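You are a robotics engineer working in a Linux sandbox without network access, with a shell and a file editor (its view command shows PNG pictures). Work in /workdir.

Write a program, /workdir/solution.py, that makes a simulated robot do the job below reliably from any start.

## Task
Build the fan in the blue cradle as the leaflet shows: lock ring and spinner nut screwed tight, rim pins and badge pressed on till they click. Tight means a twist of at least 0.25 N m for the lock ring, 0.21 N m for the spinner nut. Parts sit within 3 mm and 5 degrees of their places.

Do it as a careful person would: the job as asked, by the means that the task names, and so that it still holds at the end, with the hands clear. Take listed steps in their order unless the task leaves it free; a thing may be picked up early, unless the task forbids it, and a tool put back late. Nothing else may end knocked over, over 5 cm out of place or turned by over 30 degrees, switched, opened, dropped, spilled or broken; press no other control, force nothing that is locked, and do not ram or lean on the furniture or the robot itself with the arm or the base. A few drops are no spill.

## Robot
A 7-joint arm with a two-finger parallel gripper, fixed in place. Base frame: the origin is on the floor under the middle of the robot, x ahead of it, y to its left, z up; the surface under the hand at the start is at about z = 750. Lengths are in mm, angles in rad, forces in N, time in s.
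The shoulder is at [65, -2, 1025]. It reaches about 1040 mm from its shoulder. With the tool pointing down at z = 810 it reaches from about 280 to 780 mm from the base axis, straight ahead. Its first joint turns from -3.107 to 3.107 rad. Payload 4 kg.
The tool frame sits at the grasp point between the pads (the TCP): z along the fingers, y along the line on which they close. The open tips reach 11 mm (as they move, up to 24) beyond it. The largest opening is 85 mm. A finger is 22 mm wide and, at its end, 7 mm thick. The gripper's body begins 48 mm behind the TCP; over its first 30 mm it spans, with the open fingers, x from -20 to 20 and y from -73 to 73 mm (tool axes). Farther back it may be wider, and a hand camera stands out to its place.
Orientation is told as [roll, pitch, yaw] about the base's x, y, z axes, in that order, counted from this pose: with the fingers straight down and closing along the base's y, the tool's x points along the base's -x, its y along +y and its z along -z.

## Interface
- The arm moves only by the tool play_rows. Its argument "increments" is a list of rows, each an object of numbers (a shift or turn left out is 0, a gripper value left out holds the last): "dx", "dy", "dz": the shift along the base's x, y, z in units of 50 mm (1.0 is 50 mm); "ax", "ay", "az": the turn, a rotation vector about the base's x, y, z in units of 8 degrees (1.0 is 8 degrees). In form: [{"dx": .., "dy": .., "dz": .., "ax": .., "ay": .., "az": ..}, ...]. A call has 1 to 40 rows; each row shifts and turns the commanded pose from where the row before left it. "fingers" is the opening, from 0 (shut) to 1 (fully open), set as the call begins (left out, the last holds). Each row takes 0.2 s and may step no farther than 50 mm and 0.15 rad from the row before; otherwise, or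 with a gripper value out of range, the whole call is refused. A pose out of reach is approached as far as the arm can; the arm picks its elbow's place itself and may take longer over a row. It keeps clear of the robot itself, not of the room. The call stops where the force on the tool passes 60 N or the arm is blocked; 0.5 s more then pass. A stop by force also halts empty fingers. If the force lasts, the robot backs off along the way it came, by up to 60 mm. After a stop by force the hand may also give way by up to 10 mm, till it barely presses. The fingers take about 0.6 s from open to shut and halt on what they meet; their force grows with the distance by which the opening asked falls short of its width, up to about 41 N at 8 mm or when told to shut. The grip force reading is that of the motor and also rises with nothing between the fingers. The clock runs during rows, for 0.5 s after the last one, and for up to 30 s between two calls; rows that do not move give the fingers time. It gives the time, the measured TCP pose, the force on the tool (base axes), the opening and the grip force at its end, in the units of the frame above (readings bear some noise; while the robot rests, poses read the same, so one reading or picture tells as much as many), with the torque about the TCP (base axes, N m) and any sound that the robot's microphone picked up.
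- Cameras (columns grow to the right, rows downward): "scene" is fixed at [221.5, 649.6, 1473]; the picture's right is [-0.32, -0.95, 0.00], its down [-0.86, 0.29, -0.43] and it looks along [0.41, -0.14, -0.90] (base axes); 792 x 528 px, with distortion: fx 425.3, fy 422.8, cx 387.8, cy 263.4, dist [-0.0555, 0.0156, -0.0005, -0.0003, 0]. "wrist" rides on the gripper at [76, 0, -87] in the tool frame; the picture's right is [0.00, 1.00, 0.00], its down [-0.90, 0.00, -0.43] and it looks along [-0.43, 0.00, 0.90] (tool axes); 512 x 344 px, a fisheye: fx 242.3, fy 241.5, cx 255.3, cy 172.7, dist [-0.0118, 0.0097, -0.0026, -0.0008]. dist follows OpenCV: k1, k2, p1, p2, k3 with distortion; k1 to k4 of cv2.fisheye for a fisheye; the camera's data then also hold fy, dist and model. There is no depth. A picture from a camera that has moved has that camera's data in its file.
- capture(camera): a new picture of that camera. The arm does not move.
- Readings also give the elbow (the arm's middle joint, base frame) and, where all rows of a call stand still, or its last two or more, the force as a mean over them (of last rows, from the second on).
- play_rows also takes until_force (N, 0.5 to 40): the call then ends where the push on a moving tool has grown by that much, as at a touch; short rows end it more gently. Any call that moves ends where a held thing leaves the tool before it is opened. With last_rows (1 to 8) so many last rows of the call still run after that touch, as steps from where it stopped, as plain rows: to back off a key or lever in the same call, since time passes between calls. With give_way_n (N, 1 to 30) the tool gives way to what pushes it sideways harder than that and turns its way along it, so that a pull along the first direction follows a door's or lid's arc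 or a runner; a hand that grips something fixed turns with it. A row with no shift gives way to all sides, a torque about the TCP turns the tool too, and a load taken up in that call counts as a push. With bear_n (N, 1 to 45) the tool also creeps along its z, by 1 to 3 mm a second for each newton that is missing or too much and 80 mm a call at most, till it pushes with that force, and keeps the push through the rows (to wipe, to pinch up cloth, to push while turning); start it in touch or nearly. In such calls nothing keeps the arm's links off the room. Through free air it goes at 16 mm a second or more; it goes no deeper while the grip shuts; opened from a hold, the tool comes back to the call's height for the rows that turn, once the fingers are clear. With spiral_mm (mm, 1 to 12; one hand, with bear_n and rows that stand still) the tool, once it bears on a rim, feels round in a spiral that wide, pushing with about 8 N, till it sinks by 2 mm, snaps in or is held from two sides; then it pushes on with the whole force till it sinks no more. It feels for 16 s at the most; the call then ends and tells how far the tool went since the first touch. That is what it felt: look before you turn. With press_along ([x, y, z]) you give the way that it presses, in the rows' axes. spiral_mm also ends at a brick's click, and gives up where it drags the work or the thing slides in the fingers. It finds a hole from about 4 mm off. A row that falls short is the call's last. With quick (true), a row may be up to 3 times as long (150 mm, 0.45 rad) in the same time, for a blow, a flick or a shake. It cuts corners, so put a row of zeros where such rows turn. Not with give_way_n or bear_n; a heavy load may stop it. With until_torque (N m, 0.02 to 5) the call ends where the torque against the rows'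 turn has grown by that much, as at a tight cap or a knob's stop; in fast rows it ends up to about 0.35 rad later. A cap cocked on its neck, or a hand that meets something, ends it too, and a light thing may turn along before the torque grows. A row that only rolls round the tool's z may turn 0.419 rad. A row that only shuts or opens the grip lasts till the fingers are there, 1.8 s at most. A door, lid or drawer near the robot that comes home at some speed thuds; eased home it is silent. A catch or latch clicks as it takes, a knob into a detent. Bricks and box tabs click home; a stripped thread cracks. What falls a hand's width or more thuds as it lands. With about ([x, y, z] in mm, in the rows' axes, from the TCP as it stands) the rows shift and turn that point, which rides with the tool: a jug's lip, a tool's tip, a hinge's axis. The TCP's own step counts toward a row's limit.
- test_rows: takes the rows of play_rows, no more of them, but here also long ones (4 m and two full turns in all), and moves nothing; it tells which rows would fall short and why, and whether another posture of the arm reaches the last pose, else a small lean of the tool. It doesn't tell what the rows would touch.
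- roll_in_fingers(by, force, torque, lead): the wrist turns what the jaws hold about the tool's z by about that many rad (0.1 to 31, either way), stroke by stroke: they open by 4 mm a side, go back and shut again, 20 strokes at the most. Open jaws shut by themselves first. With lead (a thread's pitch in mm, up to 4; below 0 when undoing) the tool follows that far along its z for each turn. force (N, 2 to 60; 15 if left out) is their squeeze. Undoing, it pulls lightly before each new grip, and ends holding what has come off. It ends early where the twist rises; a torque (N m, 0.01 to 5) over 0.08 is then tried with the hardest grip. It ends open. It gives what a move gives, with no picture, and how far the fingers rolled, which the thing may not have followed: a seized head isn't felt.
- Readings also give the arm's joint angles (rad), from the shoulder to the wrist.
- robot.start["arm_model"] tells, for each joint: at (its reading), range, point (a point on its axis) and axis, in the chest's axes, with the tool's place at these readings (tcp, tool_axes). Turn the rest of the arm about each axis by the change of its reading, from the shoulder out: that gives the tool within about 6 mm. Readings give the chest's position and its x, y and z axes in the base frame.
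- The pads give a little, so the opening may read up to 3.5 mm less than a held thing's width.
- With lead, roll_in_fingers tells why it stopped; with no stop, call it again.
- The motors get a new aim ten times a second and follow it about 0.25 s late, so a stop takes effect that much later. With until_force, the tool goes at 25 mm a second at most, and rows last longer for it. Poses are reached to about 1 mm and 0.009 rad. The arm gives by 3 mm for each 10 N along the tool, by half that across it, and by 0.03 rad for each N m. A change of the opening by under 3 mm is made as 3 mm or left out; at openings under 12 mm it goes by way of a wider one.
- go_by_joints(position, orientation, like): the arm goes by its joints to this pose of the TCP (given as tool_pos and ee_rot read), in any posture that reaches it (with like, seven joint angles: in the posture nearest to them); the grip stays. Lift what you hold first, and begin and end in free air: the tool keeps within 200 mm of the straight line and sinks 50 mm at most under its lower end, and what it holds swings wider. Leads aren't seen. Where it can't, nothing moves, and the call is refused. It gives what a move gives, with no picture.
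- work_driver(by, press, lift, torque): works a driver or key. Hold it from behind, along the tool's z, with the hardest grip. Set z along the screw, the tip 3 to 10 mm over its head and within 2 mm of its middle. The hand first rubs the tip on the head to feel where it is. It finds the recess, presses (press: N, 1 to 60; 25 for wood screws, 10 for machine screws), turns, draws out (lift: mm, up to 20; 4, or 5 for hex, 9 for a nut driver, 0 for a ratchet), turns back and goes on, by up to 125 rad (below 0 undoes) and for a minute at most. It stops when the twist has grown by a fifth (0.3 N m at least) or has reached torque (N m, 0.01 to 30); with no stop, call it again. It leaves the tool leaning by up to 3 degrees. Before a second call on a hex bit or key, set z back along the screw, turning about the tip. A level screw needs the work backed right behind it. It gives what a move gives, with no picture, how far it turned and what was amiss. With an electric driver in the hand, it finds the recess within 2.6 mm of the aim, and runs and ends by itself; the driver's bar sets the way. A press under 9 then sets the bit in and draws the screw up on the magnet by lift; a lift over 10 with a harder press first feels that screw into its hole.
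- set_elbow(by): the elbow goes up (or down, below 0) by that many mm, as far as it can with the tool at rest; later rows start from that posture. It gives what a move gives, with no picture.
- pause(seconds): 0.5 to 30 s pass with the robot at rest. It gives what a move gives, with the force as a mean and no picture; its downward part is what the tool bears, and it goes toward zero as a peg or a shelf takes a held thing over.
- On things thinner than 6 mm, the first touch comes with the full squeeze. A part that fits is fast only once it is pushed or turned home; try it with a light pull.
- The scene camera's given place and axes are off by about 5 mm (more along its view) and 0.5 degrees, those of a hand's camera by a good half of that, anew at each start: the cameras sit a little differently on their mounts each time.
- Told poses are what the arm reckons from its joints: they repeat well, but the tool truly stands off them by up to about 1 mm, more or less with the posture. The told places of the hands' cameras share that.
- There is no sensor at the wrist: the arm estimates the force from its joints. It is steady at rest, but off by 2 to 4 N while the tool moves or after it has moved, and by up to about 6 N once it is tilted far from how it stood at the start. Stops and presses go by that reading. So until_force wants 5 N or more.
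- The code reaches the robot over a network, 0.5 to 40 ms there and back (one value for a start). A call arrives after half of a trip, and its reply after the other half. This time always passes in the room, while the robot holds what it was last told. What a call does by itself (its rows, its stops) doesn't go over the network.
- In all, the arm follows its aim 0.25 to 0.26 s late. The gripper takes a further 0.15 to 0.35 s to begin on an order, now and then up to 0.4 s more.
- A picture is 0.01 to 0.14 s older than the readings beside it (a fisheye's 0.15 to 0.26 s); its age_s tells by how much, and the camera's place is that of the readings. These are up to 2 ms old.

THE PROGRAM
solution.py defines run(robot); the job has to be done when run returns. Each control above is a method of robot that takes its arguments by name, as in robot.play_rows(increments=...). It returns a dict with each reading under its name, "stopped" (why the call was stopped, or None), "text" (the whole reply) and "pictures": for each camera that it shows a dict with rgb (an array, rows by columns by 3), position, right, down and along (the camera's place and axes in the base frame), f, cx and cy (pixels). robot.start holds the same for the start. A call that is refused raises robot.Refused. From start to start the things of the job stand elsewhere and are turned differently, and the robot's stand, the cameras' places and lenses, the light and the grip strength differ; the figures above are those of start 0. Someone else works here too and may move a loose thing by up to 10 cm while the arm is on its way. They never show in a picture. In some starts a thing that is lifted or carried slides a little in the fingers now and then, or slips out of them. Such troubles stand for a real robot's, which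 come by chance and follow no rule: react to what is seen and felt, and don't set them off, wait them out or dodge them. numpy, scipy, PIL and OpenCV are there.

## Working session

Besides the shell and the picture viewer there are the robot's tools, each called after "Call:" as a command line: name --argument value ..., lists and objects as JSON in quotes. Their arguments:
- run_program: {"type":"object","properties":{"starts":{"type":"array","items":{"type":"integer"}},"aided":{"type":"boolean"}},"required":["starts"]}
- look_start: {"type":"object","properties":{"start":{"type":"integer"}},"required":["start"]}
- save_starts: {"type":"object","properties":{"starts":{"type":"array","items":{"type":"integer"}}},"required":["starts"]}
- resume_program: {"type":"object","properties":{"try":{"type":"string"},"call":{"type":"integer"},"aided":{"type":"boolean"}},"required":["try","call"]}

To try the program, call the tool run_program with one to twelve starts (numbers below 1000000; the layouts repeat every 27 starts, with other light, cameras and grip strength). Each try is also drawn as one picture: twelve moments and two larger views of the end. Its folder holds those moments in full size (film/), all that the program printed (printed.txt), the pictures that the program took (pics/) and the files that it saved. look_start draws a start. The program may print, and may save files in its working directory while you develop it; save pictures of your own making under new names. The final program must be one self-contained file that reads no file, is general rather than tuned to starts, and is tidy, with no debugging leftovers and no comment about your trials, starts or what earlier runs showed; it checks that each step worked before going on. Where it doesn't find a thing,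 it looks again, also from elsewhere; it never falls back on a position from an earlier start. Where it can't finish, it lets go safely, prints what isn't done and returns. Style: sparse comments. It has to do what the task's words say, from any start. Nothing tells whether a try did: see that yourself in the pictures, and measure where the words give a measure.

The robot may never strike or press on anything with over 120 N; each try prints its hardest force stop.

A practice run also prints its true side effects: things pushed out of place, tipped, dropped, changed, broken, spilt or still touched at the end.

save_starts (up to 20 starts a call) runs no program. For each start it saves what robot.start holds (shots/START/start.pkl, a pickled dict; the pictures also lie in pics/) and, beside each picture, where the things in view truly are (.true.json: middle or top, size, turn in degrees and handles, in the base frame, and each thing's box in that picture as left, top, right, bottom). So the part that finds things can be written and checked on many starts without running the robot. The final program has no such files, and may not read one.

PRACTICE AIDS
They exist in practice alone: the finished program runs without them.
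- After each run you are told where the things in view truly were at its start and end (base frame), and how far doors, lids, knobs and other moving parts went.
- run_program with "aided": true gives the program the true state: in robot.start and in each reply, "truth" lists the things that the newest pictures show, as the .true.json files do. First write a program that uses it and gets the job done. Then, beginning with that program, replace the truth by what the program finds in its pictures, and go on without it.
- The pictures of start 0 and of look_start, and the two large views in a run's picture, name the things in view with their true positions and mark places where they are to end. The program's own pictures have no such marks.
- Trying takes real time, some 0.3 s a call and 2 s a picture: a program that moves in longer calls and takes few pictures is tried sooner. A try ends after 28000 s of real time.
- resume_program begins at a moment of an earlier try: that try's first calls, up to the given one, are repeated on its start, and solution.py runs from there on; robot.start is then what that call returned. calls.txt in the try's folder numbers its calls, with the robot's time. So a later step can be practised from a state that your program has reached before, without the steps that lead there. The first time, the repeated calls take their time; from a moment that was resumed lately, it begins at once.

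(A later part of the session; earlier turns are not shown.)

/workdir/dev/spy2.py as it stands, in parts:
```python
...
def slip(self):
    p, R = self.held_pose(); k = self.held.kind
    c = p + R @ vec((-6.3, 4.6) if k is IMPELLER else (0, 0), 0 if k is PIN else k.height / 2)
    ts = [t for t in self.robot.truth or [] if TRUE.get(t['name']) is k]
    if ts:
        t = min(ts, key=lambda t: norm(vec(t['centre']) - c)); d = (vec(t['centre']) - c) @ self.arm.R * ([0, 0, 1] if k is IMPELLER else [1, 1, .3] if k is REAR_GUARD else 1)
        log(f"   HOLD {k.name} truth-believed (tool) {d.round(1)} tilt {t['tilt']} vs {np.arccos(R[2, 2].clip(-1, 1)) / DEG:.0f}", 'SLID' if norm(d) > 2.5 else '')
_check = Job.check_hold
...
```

View /tmp/a.png

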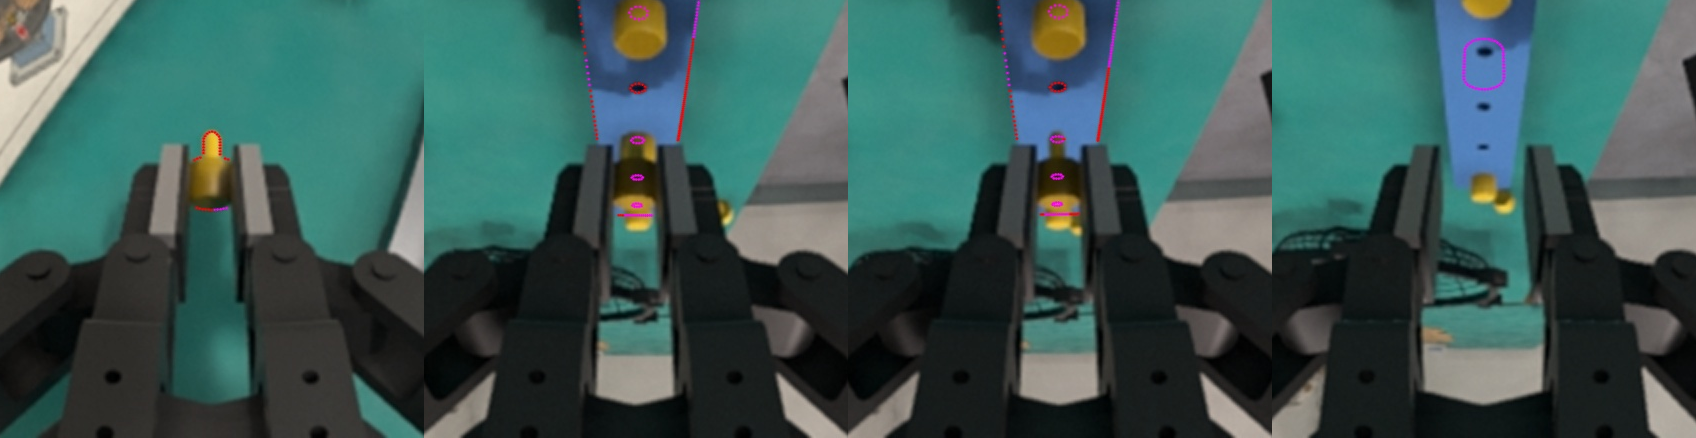

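```bash
cd /workdir && for f in 8 9 10; do echo "--- x$f"; cut -c1-210 dev/x$f.py | head -26; done; grep -n "joint\|^ *[0-9]* " runs/038_start32/calls.txt | sed -n '138,141p' | cut -c1-300
```

```text
--- x8
def peek(self):
    k = self.held.kind if self.held else PIN
    if self.held: fit([self.look()], k.pieces, *self.held_pose(), (3, .5, 3, .03, .1, .05), axes=self.arm.R)
    else: self.look()
    truth_near(self, self.held_pose()[0] + UP * k.height / 2 * (k is not PIN) if self.held else self.arm.p - 60 * UP, 15 if self.held else 25)
    if k is PIN: truth_near(self, self.foot + 63 * UP, 12)
Job.peek = peek
def pins(job):
    for pin in sorted(job.all(PIN), key=lambda t: -t.tilt):
        job.rack_pin(pin); truth_near(job, pin.p, 15)
STAGES = [('survey', lambda j: j.survey()), ('racked', pins), ('motor', lambda j: (j.fit_motor(), truth_near(j, j.foot + 63 * UP))),
          ('rg', lambda j: ([j.clear_way(k) for k in (RING, COLLAR, IMPELLER, NUT, BADGE)], j.fit_rear_guard())),
          ('ring', lambda j: j.screw_on(RING)), ('imp', lambda j: (j.slide_on(COLLAR), j.slide_on(IMPELLER))), ('nut', lambda j: j.screw_on(NUT)),
          ('fg', lambda j: (j.fit_front_guard(), truth_near(j, j.foot + 110 * UP, 60))),
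          *[(f'pin{i}', lambda j, i=i: j.fit_pin(i)) for i in range(6)], ('badge', lambda j: j.fit_badge())]
FROM, UNTIL = ('030_start21', 'fg'), 'badge'
def run(robot):
    job = restore(robot, *FROM) if FROM else Job(Spy(robot)); _J[0] = job
    names = [n for n, _ in STAGES]
    try:
        for name, f in STAGES[names.index(FROM[1]) + 1 if FROM else 0:names.index(UNTIL) + 1]:
            f(job); checkpoint(job, name)
    except Exception:
        log(_tb.format_exc())
--- x9
def run(robot):
    arm = Arm(robot); log(robot.test_rows(increments=[dict(dx=1.), dict(dx=20.)]))
    for pose in ((vec(368.3, 215.6, 950), attitude(15 * DEG, -35 * DEG)), (vec(480, 380, 950), attitude(60 * DEG))):
        arm.swing(*pose); p0, R = arm.p.copy(), arm.R
        def seq(name, steps, rows=1, **k):
            out = []
            for s in steps:
                a = arm.aim_p
                arm.play([(a + vec(s) * (i + 1) / rows, R) for i in range(rows)], free=False, **k); out.append(arm.p - arm.aim_p)
            log(name); log(np.array(out).T.round(1))
        seq('zero', [(0, 0, 0)] * 6)
        seq('down 2', [(0, 0, -2)] * 12)
        seq('updown', [(0, 0, 7), (0, 0, -7)] * 7, 5)
        seq('x .3', [(.3, 0, 0)] * 8 + [(-.3, 0, 0)] * 8)
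        seq('y .3', [(0, .3, 0)] * 8 + [(0, -.3, 0)] * 8)
        seq('down .5', [(0, 0, -.5)] * 12)
--- x10
def run(robot):
    robot.start['arm_model'] = _pk.load(open('/workdir/shots/21/start.pkl', 'rb'))['arm_model']
    arm = Arm(robot); rng = np.random.default_rng(0)
    robot.pause(seconds=.5); robot.capture(camera='wrist'); arm.grip(22); arm.rest()
    C = vec(350.3, 216, 766)
    def state():
        r = robot.capture(camera='wrist')
        t = [t for t in r['truth'] if t['name'] == 'rim pin' and norm(vec(t['centre'][:2]) - C[:2]) < 15]
        return (t[0]['centre'][2], t[0]['tilt']) if t else None
    arm.shift(30 * UP)
    job = Job(robot); job.arm = arm; job.mount = np.array([1.3, 1.21, -.5, .00273, .00006, .00949])
    hole = fit([job.look()], PIN.pieces[:1], C, np.eye(3), (2, 2, 0, 0, 0, 0))[0]; log(hole)
    for lean, h, side_load, cage, n in ((0, 6, .7, 14.5, 24), (-22, 6, .7, 14.5, 30)):
        R = attitude(15 * DEG, lean * DEG)
        p = hole + 4 * UP - R @ vec(0, 0, 24.1) if not lean else hole + 8.8 * UP - R @ vec(-11, 0, 24.1) - 5 * heading(15 * DEG)
        arm.move(p + 30 * UP, R); arm.move(p, R, step=8); out = []
        for k in range(n):
            arm.grip(0); w = arm.width; d = side_load * heading(rng.uniform(0, 7)); z0 = arm.p[2]
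            arm.move(p + h * UP + d, R, step=3, free=False); z1 = arm.p[2]; f = arm.force.copy()
            if cage: arm.grip(cage); w1 = arm.width; arm.rest()
            arm.grip(22); s = state(); out.append('ok' if s == (766.0, 0) else (float(round(z1 - z0, 1)), s))
            if s is None: log(h, side_load, cage, out); return
            arm.move(p, R, step=3, free=False)
        log(lean, h, side_load, cage, w, w1, ' '.join(map(str, out))); arm.shift(30 * UP)
138:138 242.1 s pause
139:139 242.1 s capture
140:140 244.4 s play_rows
141:141 246.9 s play_rows
```

```bash
cd /workdir && grep -E "PRESS|fit front guard|HOLD rim|STEP fit_pin|TROUBLE" runs/038_start36/log.txt | sed -n '/STEP fit_pin1/,$p' | sed -E 's/ +/ /g; s/\[ /[/g; s/truth-believed \(tool\)//; s/ r\[0\. 0\. 0\.\]//' | cut -c1-250 | head -24; echo; grep -B8 "was not gripped" runs/038_start29/log.txt | sed -E 's/ +/ /g; s/ m\[[^]]*\]//' | cut -c1-170 | head -10; echo; for d in runs/038*; do echo -n "$(basename $d) "; grep PRESS $d/log.txt | awk '{n=split($(NF-1),a,","); printf "%s ", a[n]-$3}'; echo; done
```

```text
>> STEP fit_pin1 t 1092.8
 fit front guard at [-0.1 -0.9 110.1] d[0.03 -0.19 0.07] q1.00 -> s60
 HOLD rim pin  [-0.9 -0.3 0.5] tilt 1 vs 0 
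 PRESS idle 1 1.5,-0.5,8.4:1,0,5 2.1,-0.9,7.4:2,-0,5 2.5,-1.0,6.8:4,-0,7 3.2,-1.1,5.8:4,-0,7 3.7,-1.2,4.9:3,-0,7 4.6,-1.6,3.8:3,-0,8 5.1,-1.6,3.3:3,0,9 5.4,-1.8,2.7:2,-0,11 5.2,-1.9,1.1:1,0,11 5.7,-1.9,0.7:-2,0,13 5.9,-1.9,0.4:-3,1,14 5.9,-1.9,-0.1:-
>> STEP fit_pin2 t 1135.6
 fit front guard at [1.2 -0.3 110.1] d[1.42 0.39 0.05] q0.88 -> s62
 HOLD rim pin  [-0.2 -0.2 0.5] tilt 0 vs 0 
 PRESS idle 2 0.5,-0.2,6.5:3,1,4 1.0,-0.3,6.0:3,2,6 2.0,-0.3,5.1:3,2,7 3.1,-0.1,3.4:2,1,7 4.5,0.3,1.8:3,3,8 5.8,0.9,0.4:2,5,8 6.7,0.9,-0.4:2,5,10 6.8,0.9,-0.8:3,5,11 6.5,0.7,-1.2:2,6,13 6.6,0.7,-1.7:2,6,14 6.3,1.0,-5.4:2,4,11
>> STEP fit_pin3 t 1168.9
 fit front guard at [2.6 0. 110.1] d[2.78 0.7 0.05] q0.53 -> s64
 HOLD rim pin  [-0.5 -0.1 0.2] tilt 0 vs 0 
 PRESS idle 2 -0.2,0.1,8.6:4,-0,7 0.2,0.2,8.4:4,0,9 0.4,0.1,8.2:7,1,12
 HOLD rim pin  [0.3 0. 0.4] tilt 0 vs 0 
 PRESS idle -1 0.1,0.2,9.4:4,1,7 0.3,-0.2,9.4:4,2,9
 HOLD rim pin  [0.1 0. -0.1] tilt 0 vs 0 
 PRESS idle -1 -0.2,-0.5,8.9:3,1,8 -0.3,-0.3,8.9:5,1,10
 HOLD rim pin  [0.1 0.2 -0.2] tilt 0 vs 0 
 PRESS idle -0 -0.2,0.1,8.2:3,1,6 0.2,0.5,7.7:3,1,8 0.6,-0.0,7.3:5,1,11
 HOLD rim pin  [0.3 0.5 -0.2] tilt 0 vs 0 
 PRESS idle 0 -0.8,-0.2,9.0:2,1,6 -0.4,-0.0,8.7:3,2,9 0.6,0.3,8.1:5,2,11
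fit_pin() TROUBLE a pin missed its hole
>> STEP fit_pin3 t 1245.0
 fit front guard at [0. 1. 110.] d[0.22 1.7 0.03] q0.89 -> s66
 HOLD rim pin  [-0.8 -0.7 -0.5] tilt 1 vs 0 

plan(rim pin@[ 96.8 -164.7 6.5]y-240t90 (grip(side 120 lean 60 cost 0.0))) -> (grip(side 120 lean 60 cost 0.0) ([-170. -85. 19.5])) [0.1s]
 #64 play10 t126.7 p[536.2, 326.4, 813.4] f[-1.1, 0.8, -0.2] w22.5 g0.1 
 #65 set_ {'by': 80} t129.0 p[536.1, 326.3, 813.4] f[-1.2, 1.1, -0.2] w22.5 g0.1 out of reach, approached as far as the arm can: row 1
 seen rim pin@[ 97. -165.5 6.5]y-240t90 q0.97 moved [ 0.84 -0.41]
plan(rim pin@[ 97. -165.5 6.5]y-240t90 (grip(side 120 lean 60 cost 0.0))) -> (grip(side 120 lean 60 cost 0.0) ([-170. -85. 19.5])) [0.1s]
 #68 play1 t131.2 p[537.6, 326.3, 794.5] f[-1.5, 0.2, -0.7] w22.5 g0.0 
 #69 play8 {'until_force': 7} t133.3 p[537.0, 326.1, 773.1] f[-0.7, 0.3, 0.2] w22.5 g0.1 
 #70 play1 {'fingers': 0.0} t134.5 p[537.0, 326.1, 773.1] f[-0.57, 0.31, 0.04] w0.0 g27.7 
rack_pin(rim pin@[-97.3 -78.3 6.5]y59t90) TROUBLE the rim pin was not gripped

038_start27 24 14 24 13 16 15 32 
038_start28 20 16 17 16 23 
038_start29 24 15 15 12 17 15 33 
038_start30 16 24 12 10 20 20 25 
038_start32 
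038_start33 14 23 24 26 15 21 18 
038_start34 22 21 15 19 17 24 24 
038_start36 24 12 7 8 9 8 9 12 15 20 15 31 
```

```bash
cd /workdir && wc -l src/*.py dev/*.py dev/*.sh | tail -50 && cat src/a_geom.py src/b_arm.py
```

```text
   216 src/d_parts.py
   230 src/e_cell.py
   212 src/f_hands.py
   309 src/g_job.py
    34 dev/base.py
    58 dev/cam.py
    76 dev/dbg.py
    40 dev/lay.py
  1454 dev/lib.py
    39 dev/marks.py
    11 dev/meas.py
    67 dev/mock.py
    17 dev/mont.py
    24 dev/off.py
    34 dev/shape.py
    62 dev/spy2.py
     5 dev/t1.py
    24 dev/t10.py
    20 dev/t11.py
    15 dev/t12.py
    15 dev/t13.py
    21 dev/t14.py
    37 dev/t15.py
    27 dev/t2.py
    37 dev/t3.py
    19 dev/t4.py
    14 dev/t5.py
    31 dev/t6.py
    17 dev/t7.py
    32 dev/t8.py
    14 dev/t9.py
    31 dev/x1.py
    24 dev/x10.py
    21 dev/x11.py
    14 dev/x12.py
    16 dev/x2.py
    28 dev/x3.py
    15 dev/x3b.py
    28 dev/x4.py
    19 dev/x5.py
   105 dev/x6.py
    15 dev/x7.py
    24 dev/x8.py
    16 dev/x9.py
   101 dev/x_base.py
    49 dev/x_collect.py
     6 dev/build.sh
     3 dev/show.sh
     3 dev/sum.sh
  4216 total
"""Builds the desk fan in the blue cradle, step by step as the leaflet shows."""
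import contextlib
import functools

import cv2
import numpy as np
from scipy import ndimage
from scipy.spatial.transform import Rotation

UP = np.array([0.0, 0.0, 1.0])
DOWN_POSE = np.diag([-1.0, 1.0, -1.0])
LENS = np.array([76.0, 0.0, -87.0])
DEG = np.pi / 180
BENCH = 750.0


class Trouble(Exception):
    """A step did not go as planned."""


# ---------------------------------------------------------------- geometry

def vec(*parts):
    return np.hstack(parts).astype(float)


def norm(v):
    return np.linalg.norm(v, axis=-1)


def unit(v):
    return v / np.maximum(norm(v), 1e-9)[..., None]


def wrap(angle, period=2 * np.pi):
    return (angle + period / 2) % period - period / 2


def heading(angle):
    angle = np.asarray(angle, float)
    return np.stack([np.cos(angle), np.sin(angle), np.zeros_like(angle)], -1)


def bearing(v):
    return np.arctan2(v[1], v[0])


def turn(rotvec):
    return cv2.Rodrigues(np.asarray(rotvec, float))[0]


def rotvec(matrix):
    return Rotation.from_matrix(matrix).as_rotvec()


def spin(angle):
    c, s = np.cos(angle), np.sin(angle)
    return np.array([[c, -s, 0], [s, c, 0], [0, 0, 1.0]])


def attitude(side, lean=0.0):
    """Fingers down with the camera toward `side`; a lean points the fingers that way too."""
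    return spin(side + np.pi) @ turn([0, lean, 0]) @ DOWN_POSE


def tip_reach(width):
    """How far the fingertips reach beyond the TCP at this opening."""
    return np.sqrt(57.5 ** 2 - (37 - (85 - width) / 2) ** 2) - 33.4


# ---------------------------------------------------------------- the arm

class Arm:
    """Moves the tool and keeps track of the pose last commanded."""

    def __init__(self, robot):
        self.robot = robot
        model, chest = robot.start["arm_model"], vec(robot.start["chest position"])
        points = np.array(model["point"])
        self.shoulder = chest + vec(points[0, :2], points[1, 2])
        self.links = [norm(points[3] - points[1]), norm(points[5] - points[3]), norm(model["tcp"] - points[5])]
        self.longest = sum(self.links[:2]) - 8
        self.opening, self.sounds = 85.0, ""
        self.note(robot.start)
        self.resync()

    def note(self, reply):
        self.reply = reply
        self.p = vec(reply["tool_pos"])
        self.R = Rotation.from_euler("xyz", reply["ee_rot"]).as_matrix() @ DOWN_POSE
        self.force = vec(reply.get("mean force", reply["force"]))
        self.width = reply["width"]
        self.sounds += str(reply.get("heard", ""))
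        return reply

    def clicked(self):
        """Whether something has clicked home and not come off again since `sounds` was cleared."""
        return max(self.sounds.rfind("snap"), self.sounds.rfind("click")) > self.sounds.rfind("pop")

    def resync(self):
        self.aim_p, self.aim_R, self.samples = self.p.copy(), self.R.copy(), 1

    @staticmethod
    def rows(p, R, poses):
        rows = []
        for q, Q in poses:
            step = vec((q - p) / 50, rotvec(Q @ R.T) / (8 * DEG))
            rows.append(dict(zip(("dx", "dy", "dz", "ax", "ay", "az"), map(float, step))))
            p, R = q, Q
        return rows

    def play(self, poses, width=None, free=True, **options):
        """Runs through the poses; tells whether the last one was reached without a stop."""
        if width is not None:
            self.opening = float(np.clip(width, 0, 85))
            options["fingers"] = self.opening / 85
        for i in range(0, len(poses), 40):
            part = poses[i:i + 40]
            reply = self.note(self.robot.play_rows(increments=self.rows(self.aim_p, self.aim_R, part), **options))
            if reply["stopped"] or "out of reach" in reply["text"]:
                self.resync()
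                return False
            self.aim_p, self.aim_R = part[-1]
        miss = self.p - self.aim_p
        if free and norm(miss) > 4:
            self.resync()
            return False
        if free:
            self.samples += 1
            share = max(1 / self.samples, 0.1)
            self.aim_p = self.aim_p + share * miss
            self.aim_R = turn(share * rotvec(self.R @ self.aim_R.T)) @ self.aim_R
        return True

    @staticmethod
    def line(p, R, q, Q, step=45.0):
        swing = rotvec(Q @ R.T)
        count = int(max(1, np.ceil(norm(q - p) / step), np.ceil(norm(swing) / 0.14)))
        return [(p + (q - p) * t, turn(swing * t) @ R) for t in np.arange(1, count + 1) / count]

    def move(self, p, R=None, step=45.0, **options):
        R = self.aim_R if R is None else R
        return self.play(self.line(self.aim_p, self.aim_R, vec(p), R, step), **options)

    def shift(self, by, step=45.0, **options):
        return self.move(self.aim_p + by, step=step, **options)

    def feel(self, by, force=6.0, step=2.0):
        """Moves till something is touched; tells whether it was."""
        by = vec(by)
        return not self.shift(by, step=max(step, norm(by) / 39), until_force=force, free=False)

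    def grip(self, width):
        if width != self.opening:
            self.play([(self.aim_p, self.aim_R)], width=width, free=False)

    def rest(self, seconds=0.5):
        self.note(self.robot.pause(seconds=seconds))

    def span(self, p, R):
        return norm(p - self.links[2] * R[:, 2] - self.shoulder)

    def posture(self, p, R):
        """The joint angles for a pose with the elbow straight up, and the wrist's distance."""
        upper, fore, hand = self.links
        d = p - hand * R[:, 2] - self.shoulder
        span = norm(d)
        out = unit(vec(d[:2], 0))
        rise = np.arcsin(d[2] / span) + np.arccos(np.clip((upper ** 2 + span ** 2 - fore ** 2) / (2 * upper * span), -1, 1))
        along = unit(d - upper * (np.cos(rise) * out + np.sin(rise) * UP))
        hinge = np.cross(UP, out)
        under = np.cross(hinge, along)
        roll = wrap(np.arctan2(R[:, 2] @ hinge, R[:, 2] @ under), np.pi)
        bend = np.arctan2(R[:, 2] @ (np.cos(roll) * under + np.sin(roll) * hinge), R[:, 2] @ along)
        axis = np.cos(roll) * hinge - np.sin(roll) * under
        twist = np.arctan2(axis @ R[:, 0], -axis @ R[:, 1])
        return vec(bearing(out), np.pi / 2 - rise, 0, rise - np.arctan2(along[2], along @ out), -roll, bend, twist), span

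    def ease(self, p, R):
        """How comfortably a pose is reached: below 0 it is not, 1 is plenty."""
        q, span = self.posture(p, R)
        unflipped = (q[5] * np.cos(q[4]) - 0.2 * abs(q[5] * np.sin(q[4])) + 0.06) / 0.25
        return min(1.0, (sum(self.links[:2]) - 10 - span) / 40, (span - 238) / 40,
                   (1.98 - abs(q[5])) / 0.2, (2.85 - abs(q[6])) / 0.3, unflipped)

    def polar(self, p, R, roll=None):
        d = p - self.shoulder
        azimuth = bearing(d)
        local = spin(-azimuth) @ R
        axis = np.cross(-UP, local[:, 2])
        lean = unit(axis) * np.arctan2(norm(axis), -local[2, 2])
        roll = self.posture(p, R)[0][6] if roll is None else roll
        return vec(azimuth, norm(d[:2]), p[2], lean[:2], roll + wrap(bearing((turn(-lean) @ local)[:, 0]) - roll))

    def from_polar(self, c):
        p = vec(self.shoulder[:2], c[2]) + c[1] * heading(c[0])
        return p, spin(c[0]) @ turn(vec(c[3:5], 0)) @ attitude(c[5])

    def arc(self, a, b, step=45.0):
        """Poses from a to b, both as polar() gives them, round the robot's base."""
        d = b - a
        length = norm(vec(d[0] * max(a[1], b[1]), d[1:3]))
        swing = abs(d[0] + d[5]) + norm(d[3:5]) + abs(d[0]) * max(norm(a[3:5]), norm(b[3:5]))
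        count = int(np.ceil(max(length / step, swing / 0.135) - 1e-3))
        return [self.from_polar(a + d * t / count) for t in range(1, count + 1)]

    def raise_elbow(self):
        """Undoes the elbow's drift to the side."""
        wrist = self.p - self.links[2] * self.R[:, 2] - self.shoulder
        if abs((self.reply["elbow"] - self.shoulder) @ unit(np.cross(UP, wrist))) > 45:
            self.note(self.robot.set_elbow(by=80))
            self.resync()
```

```bash
cd /workdir && cat src/c_view.py src/d_parts.py
```

```text
# ---------------------------------------------------------------- shapes

def rings(*profile, count=36):
    """Points on circles round the z axis, given as (radius, height)."""
    circle = heading(np.arange(count) * 2 * np.pi / count)
    return np.vstack([circle * r + UP * z for r, z in profile])


def block(xs, ys, zs):
    return np.array([[x, y, z] for x in xs for y in ys for z in zs], float)


def rounded(half_x, half_y, radius, zs):
    corner = rings(*((radius, z) for z in zs), count=24) @ spin(1e-3)
    return corner + np.sign(corner) * vec(half_x - radius, half_y - radius, 0)


def disc(inner, outer, z):
    return rings(*((r, z) for r in np.linspace(inner, outer, int(outer - inner) // 2 + 2)), count=int(outer * 3) + 6)


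def patch(xs, ys, z):
    return block(*(np.linspace(*ends, int(ends[1] - ends[0]) // 2 + 2) for ends in (xs, ys)), (z,))


def around(points, count):
    return np.vstack([points @ spin(2 * np.pi * i / count) for i in range(count)])


def hand_pieces(width):
    """Convex pieces of the gripper that can hide things from its camera, in tool axes."""
    gap, tip = width / 2, tip_reach(width)
    finger = np.vstack([block((-11, 9), (gap, gap + 8.5), (tip,)), block((-11, 9), (gap, gap + 14), (tip - 12, tip - 38))])
    links = np.vstack([block((19.5,), (gap + 3, gap + 30), (tip - 44,)), block((-19.5,), (gap - 1,), (tip - 46,)),
                       block((-19.5, 19.5), (6 + gap / 8, 50 + gap / 2), (-66,)), block((-19.5, 19.5), (6, 64), (-85,))])
    palm = np.vstack([block((-20, 20), (-15, 15), (-48,)), block((-20, 20), (-32, 32), (-53, -90))])
    return [finger, links, finger * [1, -1, 1], links * [1, -1, 1], palm]


# ---------------------------------------------------------------- pictures

def ramp(x, low, high):
    return np.clip((x - low) / (high - low), 0, 1)


class View:
    """A picture of the hand camera; `mount` corrects the camera's told place and axes."""

    def __init__(self, picture, mount, p, R, width):
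        self.rgb = self.balanced(picture["rgb"].astype(np.float32))
        u, _, v = np.linalg.svd(np.array([picture[k] for k in ("right", "down", "along")], float))
        self.told = vec(picture["position"]), u @ v
        self.focal = vec(picture["f"], picture["fy"])
        self.centre = vec(picture["cx"], picture["cy"])
        self.dist = vec(picture["dist"])
        self.p, self.R, self.width = p, R, width
        self.remount(mount)
        self.clear = self.unhidden()
        self.colours = None

    @staticmethod
    def balanced(rgb):
        """Scales the channels so that the green bench always looks the same."""
        r, g, b = np.moveaxis(cv2.blur(rgb, (5, 5)), -1, 0)
        bench = (g > 1.6 * r) & (g > 40) & (b > 0.65 * g) & (b < 1.17 * g)
        if bench.sum() < 2000:
            return rgb
        bench &= g >= np.percentile(g[bench], 30)
        return rgb * np.float32([57, 135, 125] / np.median(rgb[bench], axis=0))

    def remount(self, mount):
        eye, axes = self.told
        self.eye, self.axes = eye + mount[:3] @ axes, turn(mount[3:]) @ axes

    def unhidden(self):
        rows, columns = self.rgb.shape[:2]
        mask = np.zeros((rows, columns), np.uint8)
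        cv2.circle(mask, tuple(int(c) for c in self.centre), int(self.focal[0] * 1.03), 1, -1)
        for piece in hand_pieces(self.width):
            outline = self.outline(piece @ self.R.T + self.p, 3.0)[0]
            cv2.fillPoly(mask, [np.round(self.project(outline) * 8).astype(np.int32)], 0, shift=3)
        return cv2.erode(mask, np.ones((3, 3)), borderValue=0).astype(np.float32)

    def bend(self, theta):
        return np.polyval(vec(self.dist[::-1], 1), theta * theta)

    def project(self, points):
        q = (points - self.eye) @ self.axes.T
        r = np.hypot(q[..., 0], q[..., 1]) + 1e-9
        theta = np.minimum(np.arctan2(r, q[..., 2]), 1.45)
        return q[..., :2] * (theta * self.bend(theta) / r)[..., None] * self.focal + self.centre

    @staticmethod
    def sample(image, pixels):
        flat = pixels.astype(np.float32).reshape(-1, pixels.shape[-2], 2)
        values = cv2.remap(image, flat[..., 0], flat[..., 1], cv2.INTER_LINEAR)
        return values.reshape(pixels.shape[:-1] + image.shape[2:])

    def sees(self, points):
        return self.sample(self.clear, self.project(points)[None]).min() > 0.9

    def outline(self, points, spacing):
        """The silhouette of a convex piece: points along it and the planes that touch it there."""
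        rays = points - self.eye
        ahead = unit(rays.mean(0))
        side = unit(np.cross(ahead, self.axes[1] + 1e-3))
        flat = rays @ np.array([side, np.cross(ahead, side)]).T / np.maximum(rays @ ahead, 1)[:, None]
        corners = points[cv2.convexHull(np.float32(flat * 1000), returnPoints=False)[:, 0]]
        edges = np.roll(corners, -1, 0) - corners
        planes = unit(np.cross(edges, corners - self.eye))
        planes *= -np.sign((planes @ ahead).sum())
        seen = norm(np.cross(edges, unit(corners - self.eye)))
        ends = np.cumsum(seen)
        count = max(8, int(ends[-1] / spacing))
        marks = (np.arange(count) + 0.5) * ends[-1] / count
        i = np.searchsorted(ends, marks)
        return corners[i] + edges[i] * (1 - (ends[i] - marks) / seen[i])[:, None], planes[i], planes

    def overlap(self, pieces, p, R, colour):
        """How well the pieces' silhouette covers the patch of that colour round p, from 0 to 1."""
        shape, near = np.zeros((2, *self.clear.shape), np.uint8)
        for piece in pieces:
            outline = self.project(self.outline(piece.points @ R.T + p, 0.5)[0])
            cv2.fillPoly(shape, [np.round(outline * 8).astype(np.int32)], 1, shift=3)
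        radius = 17 * self.focal[0] / norm(p - self.eye)
        cv2.circle(near, tuple(int(c) for c in self.project(p)), int(radius), 1, -1)
        patch, shape = self.colour(colour) * near * self.clear, shape * self.clear
        return np.minimum(patch, shape).sum() / (np.maximum(patch, shape).sum() + 1e-6)

    def colour(self, name):
        """How much each pixel looks like the named colour, from 0 to 1."""
        if self.colours is None:
            r, g, b = np.moveaxis(cv2.GaussianBlur(self.rgb, (0, 0), 0.6), -1, 0)
            green, blue, warm = (g - r) / (g + r + 8), (b - g) / (b + g + 8), (r - b) / (r + b + 8)
            plain = ramp(green, 0.26, 0.14) * ramp(warm, 0.3, 0.18) * ramp(blue, 0.14, 0.08)
            self.colours = dict(
                bench=ramp(green, 0.16, 0.3) * ramp(blue, 0.11, 0.05) * ramp(warm, 0, -0.15) * ramp(g, 25, 45),
                blue=ramp(blue, 0.07, 0.13) * ramp(b, 35, 55) * ramp(warm, -0.12, -0.22),
                yellow=ramp(warm, 0.12, 0.35) * ramp(green, -0.25, -0.2) * ramp(r, 35, 60),
                orange=ramp(warm, 0.15, 0.35) * ramp(green, -0.15, -0.2),
                white=plain * ramp(r, 105, 140),
                dark=np.maximum(plain * ramp(r, 140, 110), ramp(g, 55, 35) * ramp(blue, 0.3, 0.2)))
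        return self.colours[name]


# ---------------------------------------------------------------- fitting shapes to pictures

class Piece:
    """A convex piece whose outline is brighter inside than outside in the colour mix `mix`."""

    def __init__(self, points, mix, solid=True, keep=None, weight=1.0):
        self.points, self.solid, self.keep, self.weight = points, solid, keep, weight
        self.mix = None if mix is None else np.float32(unit(vec(mix)))


def edge_matches(view, pieces, p, R, reach):
    """Looks for the picture's edges across the outlines of pieces placed at p, R."""
    spacing = 1.5 * norm(p - view.eye) / view.focal[0]
    outlines = [view.outline(piece.points @ R.T + p, spacing) for piece in pieces]
    steps = np.arange(-reach - 1.5, reach + 1.51, 0.5)
    found = []
    for piece, (points, outward, _) in zip(pieces, outlines):
        if piece.mix is None:
            continue
        pixels = view.project(points)
        normal = unit(view.project(points + 0.1 * outward) - pixels)
        use = view.sample(view.clear, pixels[:, None] + normal[:, None] * np.array([[-1.5], [1.5]])).min(1) > 0.9
        for other, (_, _, planes) in zip(pieces, outlines):
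            if piece.solid and other.solid and other is not piece:
                use &= ((points - view.eye) @ planes.T).max(1) > spacing
        local = (points - p) @ R
        if piece.keep:
            use &= piece.keep(local, outward @ R)
        if not use.any():
            continue
        local, pixels, normal = local[use], pixels[use], normal[use]
        probes = pixels[:, None] + normal[:, None] * steps[:, None]
        slope = -2 * ndimage.gaussian_filter1d(view.sample(view.rgb, probes) @ piece.mix, 1.2, order=1, mode="nearest")
        appeal = slope * view.sample(view.clear, probes) * np.exp(-0.5 * (steps / (reach + 1)) ** 2)
        peak = (slope[:, 3:-3] >= slope[:, 2:-4]) & (slope[:, 3:-3] > slope[:, 4:-2])
        best = np.argmax(appeal[:, 3:-3] * peak, 1) + 3
        each = np.arange(len(best))
        left, top, right = (slope[each, best + k] for k in (-1, 0, 1))
        offset = steps[best] + 0.25 * (left - right) / np.minimum(left - 2 * top + right, -1e-6)
        sure = ramp(top, 3, 12) * peak[each, best - 3]
        found.append(np.column_stack([local, pixels + normal * np.clip(offset, -reach, reach)[:, None], normal,
                                      sure, np.full(len(best), piece.weight)]))
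    return np.vstack(found) if found else np.zeros((0, 9))


def solve(scene, slack, reaches):
    """Finds the values x, each within about its slack, for which scene(x) fits the pictures.

    scene(x) lists (view, pieces, p, R). Also gives the share of the outlines that was found.
    """
    slack = vec(slack)
    x = np.zeros(len(slack))
    free = np.flatnonzero(slack)

    def misses(x):
        return np.concatenate([((view.project(m[:, :3] @ R.T + p) - m[:, 3:5]) * m[:, 5:7]).sum(1)
                               for (view, _, p, R), m in zip(scene(x), matches)])

    for reach in reaches:
        matches = [edge_matches(*item, reach) for item in scene(x)]
        sure, weight = np.vstack(matches)[:, 7:].T
        if len(sure) < 8:
            return x, 0.0
        miss = misses(x)
        slopes = np.stack([(misses(x + 1e-3 * slack * (np.arange(len(x)) == i)) - miss) / 1e-3 for i in free], 1)
        step = np.zeros(len(free))
        for scale in (0.7 * reach, 0.35 * reach, 0.2 * reach):
            w = 2 * sure * weight / (1 + ((miss + slopes @ step) / max(scale, 0.4)) ** 2) ** 2
            step = -np.linalg.solve(slopes.T * w @ slopes + np.eye(len(free)), slopes.T * w @ miss + x[free] / slack[free])
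        x[free] += step * slack[free]
    return x, float(np.average(sure * (np.abs(misses(x)) < 0.9), weights=weight))


def fit(views, pieces, p, R, slack, reaches=(6, 4, 3, 2, 2), axes=np.eye(3), pivot=None):
    """Fits a thing's pose; slack gives three shifts and three turns along `axes`."""
    pivot = p if pivot is None else pivot

    def pose(x):
        swing = turn(axes @ x[3:])
        return pivot + axes @ x[:3] + swing @ (p - pivot), swing @ R

    x, quality = solve(lambda x: [(view, pieces, *pose(x)) for view in views], slack, reaches)
    return (*pose(x), quality)


class Chart:
    """A patch of the bench as the pictures show it, to be searched for things."""

    def __init__(self, views, centre, yaw, half, pitch=2.0):
        self.views, self.yaw, self.pitch = views, yaw, pitch
        xs, ys = (np.arange(-h, h + 1, pitch) for h in half)
        self.grid = vec(centre[:2], BENCH) + np.stack(np.meshgrid(xs, ys, [0], indexing="ij"), -1)[:, :, 0] @ spin(yaw).T
        self.layers = {}

    def layer(self, colour, z):
        if (colour, z) not in self.layers:
            total, seen = 0, 1e-3
            for view in self.views:
                pixels = view.project(self.grid + UP * z)
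                weight = view.sample(view.clear, pixels) * (400 / norm(self.grid - view.eye)) ** 2
                total, seen = total + weight * view.sample(view.colour(colour), pixels), seen + weight
            self.layers[colour, z] = np.float32(total / seen)
        return self.layers[colour, z]

    def match(self, marks, yaw):
        """How well each place fits the marks: (colour, points, whether they have that colour)."""
        score = 1.0
        for colour, points, wanted in marks:
            cells = np.round((points @ spin(yaw - self.yaw).T)[:, :2] / self.pitch).astype(int)
            size = np.abs(cells).max()
            kernel = np.zeros((2 * size + 1,) * 2, np.float32)
            np.add.at(kernel, tuple((cells + size).T), 1 / len(cells))
            share = cv2.filter2D(self.layer(colour, points[0, 2]), -1, kernel, borderType=cv2.BORDER_CONSTANT)
            score = score * (share if wanted else 1 - share)
        return score

    def peaks(self, marks, yaws, apart, count):
        """The best matches, as (score, place, yaw)."""
        best, which = 0, 0
        for yaw in yaws:
            score = self.match(marks, yaw)
            best, which = np.maximum(best, score), np.where(score > best, yaw, which)
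        found = []
        while len(found) < count and best.max() > 0.04:
            cell = np.unravel_index(best.argmax(), best.shape)
            found.append((float(best[cell]), self.grid[cell], which[cell]))
            best[norm(self.grid - self.grid[cell]) < apart] = 0
        return found


# ---------------------------------------------------------------- the parts

PALE, BLACK, GOLD, RUST, HOLE = (1, -0.3, 0), (0.3, -1, -0.8), (1, 0, -0.6), (1, 0, -0.3), (-1, -0.3, 0)
SIXTH = np.pi / 3
LUG_CIRCLE = 114.0


def sixfold(points, mix, **options):
    return [Piece(points @ spin(i * SIXTH).T, mix, **options) for i in range(6)]


def drum(radius, low, high):
    return radius, radius, radius, low, high


class Kind:
    """A sort of thing.

    pieces: its outlines; bulk: rounded prisms that hold it; marks: its colours as seen from above;
    period: the turn after which it looks the same, if it is not round; pinch: width, height and opening.
    """

    def __init__(self, name, pieces, bulk, marks=(), period=0, pinch=(0, 0, 0)):
        self.name, self.pieces, self.bulk, self.marks = name, pieces, np.array(bulk, float), marks
        self.turns = np.arange(0, max(period, 1), 4) * DEG
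        self.width, self.level, self.opening = pinch
        self.radius = np.hypot(*(self.bulk[:, :2] - self.bulk[:, 2:3]).T).max() + self.bulk[:, 2].max()
        self.height = self.bulk[:, 4].max()
        self.middle = self.bulk[0, 3:].mean()
        self.skin = np.vstack([rounded(x, y, r, np.linspace(low, high, int(high - low) // 25 + 2))
                               for x, y, r, low, high in bulk])


MOTOR = Kind(
    "motor",
    [Piece(rounded(27.8, 24.8, 7.8, (0, 60)), (0.6, -1, -0.5)),
     Piece(rings((18.3, 60), (18.3, 63.2), count=6), (1, 1, 1), solid=False, keep=lambda p, n: p[:, 2] < 62),
     Piece(rings((13.6, 63), (13.6, 79)), (1, 1, 1), solid=False, keep=lambda p, n: p[:, 2] > 70, weight=0.4),
     Piece(rings((4, 79), (4, 126), count=12), None)],
    [(28, 25, 7, 0, 60), drum(14, 60, 79), drum(4, 79, 126)],
    [("dark", around(np.vstack([patch((21, 26), (-18, 18), 60), patch((-20, 20), (20, 23), 60)]), 2), True),
     ("white", disc(7, 12, 75), True)], 180, (27.5, 65, 50))
REAR_GUARD = Kind(
    "rear guard",
    [Piece(rings((36, 0), (36, 4)), BLACK, solid=False),
     Piece(rings((18.2, 1.7), count=6), (-0.3, 1, 0.8), solid=False, weight=2),
     Piece(rings((105.7, 31.5), (105.7, 39.7), count=72), BLACK),
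     *sixfold(block((105, 121.8), (-10.6, 10.6), (31.5, 43.5)), BLACK, weight=2)],
    [drum(60, 0, 12), drum(100, 10, 32), drum(122, 31, 41)],
    [("dark", disc(101, 105, 36), True), ("dark", disc(22, 34, 4), True), ("dark", disc(0, 12, 4), False),
     ("dark", around(patch((108, 120), (-8, 8), 40), 6), True)], 60, (6, 30, 26))
RING = Kind(
    "lock ring",
    [Piece(rings((24.5, 0), (24.5, 14)), PALE), Piece(rings((14.05, 14)), HOLE, solid=False)],
    [drum(25, 0, 14)],
    [("white", disc(16, 22, 14), True), ("white", disc(33, 39, 7), False), ("white", disc(0, 4, 14), False)],
    pinch=(49, 2.5, 66))
COLLAR = Kind(
    "shaft collar",
    [Piece(rings((8.7, 10)), GOLD, solid=False), Piece(rings((4.2, 10)), HOLE, solid=False),
     Piece(rings((8.8, 0), (8.8, 10)), BLACK, solid=False, keep=lambda p, n: p[:, 2] < 1, weight=0.4)],
    [drum(9, 0, 10)],
    [("yellow", disc(5, 8, 10), True), ("yellow", disc(13, 18, 7), False)], pinch=(17.5, 2, 30))
BLADE = np.array([(x, y, 11.7 + 0.2 * y - 0.04 * x) for x, y in (
    (33, 24), (49, 46.5), (60, 50.7), (70, 46.5), (79.5, 36), (86, 20), (87.5, 4.5), (82.5, -13.5), (72, -24.5),
    (58, -27), (41, -22))])
IMPELLER = Kind(
    "impeller",
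    [Piece(rings((20.9, 21.8)), RUST, solid=False), Piece(rings((4.2, 21.8)), HOLE, solid=False, weight=3),
     *[Piece(BLADE @ spin(2 * i * SIXTH).T, RUST, solid=False, keep=lambda p, n: norm(p[:, :2]) > 44, weight=0.2)
       for i in range(3)]],
    [drum(90, 0, 22)],
    [("orange", disc(8, 19, 22), True), ("orange", around(patch((50, 78), (-16, 38), 12), 3), True),
     ("orange", around(patch((50, 78), (-9, 9), 12) @ spin(-71 * DEG), 3), False)], 120, (41.5, 12.5, 50))
NUT = Kind(
    "spinner nut", [Piece(rings((14.4, 0), (14.4, 18.3), (11.5, 22)), BLACK)], [drum(15, 0, 22)],
    [("dark", disc(0, 11, 14), True), ("dark", disc(22, 28, 7), False)], pinch=(29.5, 5, 44))
FRONT_GUARD = Kind(
    "front guard",
    [Piece(rings((21.8, 42), (21.8, 57.3)), BLACK), Piece(rings((6.5, 57), (6.5, 64), count=12), None),
     Piece(rings((105.3, 0), (105.3, 8), count=72), BLACK, solid=False, keep=lambda p, n: p[:, 2] < 1, weight=0.3),
     *sixfold(block((108, 122), (-7.5, 7.5), (4,)), (1, 0, 0), solid=False, weight=2,
              keep=lambda p, n: norm(p[:, :2]) > 111),
     *sixfold(rings((2.65, 4), count=16) + vec(LUG_CIRCLE, 0, 0), (-1, 0, 0), solid=False, weight=2)],
    [drum(122, 0, 4), drum(105.5, 0, 20), drum(92, 20, 36), drum(66, 36, 44), drum(22, 42, 64)],
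    [("dark", disc(101, 105, 4), True), ("dark", disc(9, 19, 57), True),
     ("bench", around(patch((109, 120), (-5, 5), 4), 6), False)], 60, (43.5, 46, 64))
PIN = Kind(
    "rim pin",
    [Piece(rings((6.4, 0), (6.4, 10.9), count=24), GOLD),
     Piece(rings((2.4, 0), (2.4, -9.2), (1.3, -10.7), count=12), GOLD, weight=2)],
    [drum(6.5, 0, 11), drum(2.5, -11, 0)],
    [("yellow", disc(0, 5, 7), True), ("yellow", disc(19, 24, 7), False)], pinch=(13, 1.8, 22))
BADGE = Kind(
    "badge",
    [Piece(rings((20.8, 0), (20.8, 9.8), (19.8, 11)), GOLD),
     Piece(rings((13.2, 11)), (1, 0.5, 0), solid=False), Piece(rings((14.8, 11)), (-1, -0.5, 0), solid=False)],
    [drum(21, 0, 11)],
    [("yellow", disc(0, 18, 11), True), ("yellow", disc(26, 32, 7), False)], pinch=(41.5, 2, 58))
PARTS = {IMPELLER: 1, REAR_GUARD: 1, FRONT_GUARD: 1, MOTOR: 1, BADGE: 1, RING: 1, NUT: 1, COLLAR: 1, PIN: 6}

RACK_AT = vec(-170, 0, 0)
RACK_HOLES = [vec(0, 34 * (i - 2.5), 16) for i in range(6)]
RACK = Kind(
    "rack",
    [Piece(rounded(15.15, 100.1, 5, (16,)), (0, -0.5, 1), solid=False),
     *[Piece(rings((2.4, 0), count=16) + hole, (0, 0, -1), solid=False, weight=3) for hole in RACK_HOLES]],
    [(15.2, 100.2, 5, 0, 16)])
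CRADLE = Kind(
    "cradle",
    [Piece(block((-37.35, 37.35), (-40.35, 40.35), (10, 36)), (-1, 0, 1)),
     Piece(rounded(60, 65, 10.7, (0, 10)), PALE, solid=False, keep=lambda p, n: p[:, 2] > 5)],
    [(60, 65, 10, 0, 10), (55, 60, 6, 10, 14), (37.5, 40.5, 1, 10, 36)],
    [("blue", around(np.vstack([patch((29, 35), (-36, 36), 36), patch((-33, 33), (32, 38), 36)]), 2), True),
     ("blue", patch((-11, 11), (-95, 95), 16) + RACK_AT, True), ("white", around(patch((-50, 50), (50, 60), 10), 2), True)],
    360)
LEAFLET = Kind(
    "leaflet", [], [(100, 215, 1, 0, 300)],
    [("white", patch((4, 14), (-200, 200), 10), True), ("bench", patch((-20, -8), (-200, 200), 0), True),
     ("bench", np.vstack([patch((0, 16), (230, 250), 0), patch((0, 16), (-250, -230), 0)]), True)])
FAN = Kind("fan", [], [drum(60, 0, 82), drum(124, 80, 130), drum(92, 130, 146), drum(66, 146, 180)])


class Thing:
    def __init__(self, kind, p, R):
        self.kind, self.p, self.R = kind, p, R
        self.loose = kind in PARTS

    @property
    def middle(self):
        return self.p + self.kind.middle * self.R[:, 2]

    @property
    def yaw(self):
        return bearing(self.R[:, 1]) - np.pi / 2

    @property
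    def tilt(self):
        return np.arccos(np.clip(self.R[2, 2], -1, 1))

    def distance(self, points):
        local = ((points - self.p) @ self.R)[:, None]
        half, radius, (low, high) = self.kind.bulk[:, :2], self.kind.bulk[:, 2], self.kind.bulk[:, 3:].T
        q = np.abs(local[..., :2]) - half + radius[:, None]
        aside = norm(np.maximum(q, 0)) + np.minimum(q.max(-1), 0) - radius
        above = np.maximum(low - local[..., 2], local[..., 2] - high)
        return (np.hypot(np.maximum(aside, 0), np.maximum(above, 0)) + np.minimum(np.maximum(aside, above), 0)).min(1)


def resting(kind, spot, yaw, tilt=0.0):
    """The pose of a thing on the bench with its middle over `spot` and its foot tipped toward `yaw`."""
    R = spin(yaw) @ turn([0, -tilt, 0])
    return vec((spot - kind.middle * R[:, 2])[:2], BENCH - (kind.skin @ R[2]).min()), R


def fit_resting(views, kind, spot, yaw, tilt=0.0):
    """Fits a thing that lies on the bench; gives the fit's quality and the thing."""
    def pose(x):
        return resting(kind, spot + vec(x[:2], 0), yaw + x[2], tilt + x[3])

    slack = [4, 4, 0.2 * (len(kind.turns) > 1 or np.sin(tilt) > 0.02), 0.12 * (abs(wrap(tilt, np.pi / 2)) > 0.02)]
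    x, quality = solve(lambda x: [(view, kind.pieces, *pose(x)) for view in views], slack, (6, 4, 3, 2, 2))
    return quality, Thing(kind, *pose(x))


def recognise(views, kind, spot, yaw, propped=False):
    """The best of the ways in which a thing may lie at a spot; a pin may be propped up on a neighbour."""
    def worth(found):
        quality, thing = found
        if kind is not PIN:
            return quality
        return quality + np.mean([view.overlap(kind.pieces, thing.p, thing.R, "yellow") for view in views])

    def best(stances):
        return max((fit_resting(views, kind, spot, *stance) for stance in stances), key=worth)

    if kind is not PIN:
        return best([(yaw + a * DEG,) for a in ((-12, 0, 12, 78, 90, 102) if kind is MOTOR else (0,))])
    flat = best([(a * DEG, np.pi / 2) for a in range(0, 360, 30)])
    yaw = flat[1].yaw
    raised = best([(yaw, np.pi)] + [(yaw + a, 115 * DEG) for a in (-0.3, 0, 0.3) if propped])
    return raised if worth(raised) > worth(flat) + 0.08 and raised[1].tilt > 100 * DEG else flat


def loft(*sections):
    """Points on a solid given by rectangles (x0, x1, y0, y1, z)."""
    points = []
    for a, b in zip(sections, sections[1:]):
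        for x0, x1, y0, y1, z in np.linspace(a, b, int(abs(a[4] - b[4])) // 12 + 2):
            xs, ys = np.linspace(x0, x1, int(x1 - x0) // 7 + 2), np.linspace(y0, y1, int(y1 - y0) // 12 + 2)
            points += [block(xs, (y0, y1), (z,)), block((x0, x1), ys, (z,))]
    return np.unique(np.vstack(points), axis=0)


HAND_BODY = np.vstack([
    loft((-20, 20, -20, 20, -48), (-28, 28, -34, 34, -78)), loft((66, 97, -17, 17, -79), (40, 99, -20, 20, -120)),
    loft((35, 82, -46, 46, -132), (35, 82, -46, 46, -167)), loft((-59, -30, -21, 21, -79), (-59, -30, -21, 21, -121)),
    rings(*((39 if z > -160 else 50, z) for z in range(-85, -370, -25)), count=16)])


@functools.lru_cache(maxsize=None)
def hand_skin(width):
    """Points all over the hand, in tool axes."""
    gap, tip = width / 2, tip_reach(width)
    finger = loft((-11, 11, gap, gap + 8, tip), (-11, 11, gap, gap + 13, tip - 12), (-11, 11, gap, gap + 15, tip - 37),
                  (-20, 20, gap + 1, gap + 31, tip - 42), (-20, 20, 15, 58 + 0.35 * gap, -66), (-20, 20, 15, 60, -85))
    return np.vstack([finger, finger * [1, -1, 1], HAND_BODY])


def pinch(spot, side, lean, width):
    """The tool's pose with the pads' lowest edge at `spot`, shut on something that wide."""
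    R = attitude(side, lean)
    edge = vec(-np.clip(lean / 0.06, -9, 9), 0, tip_reach(width))
    return spot - R @ edge + UP * (11 - abs(edge[0])) * abs(np.sin(lean)), R
```

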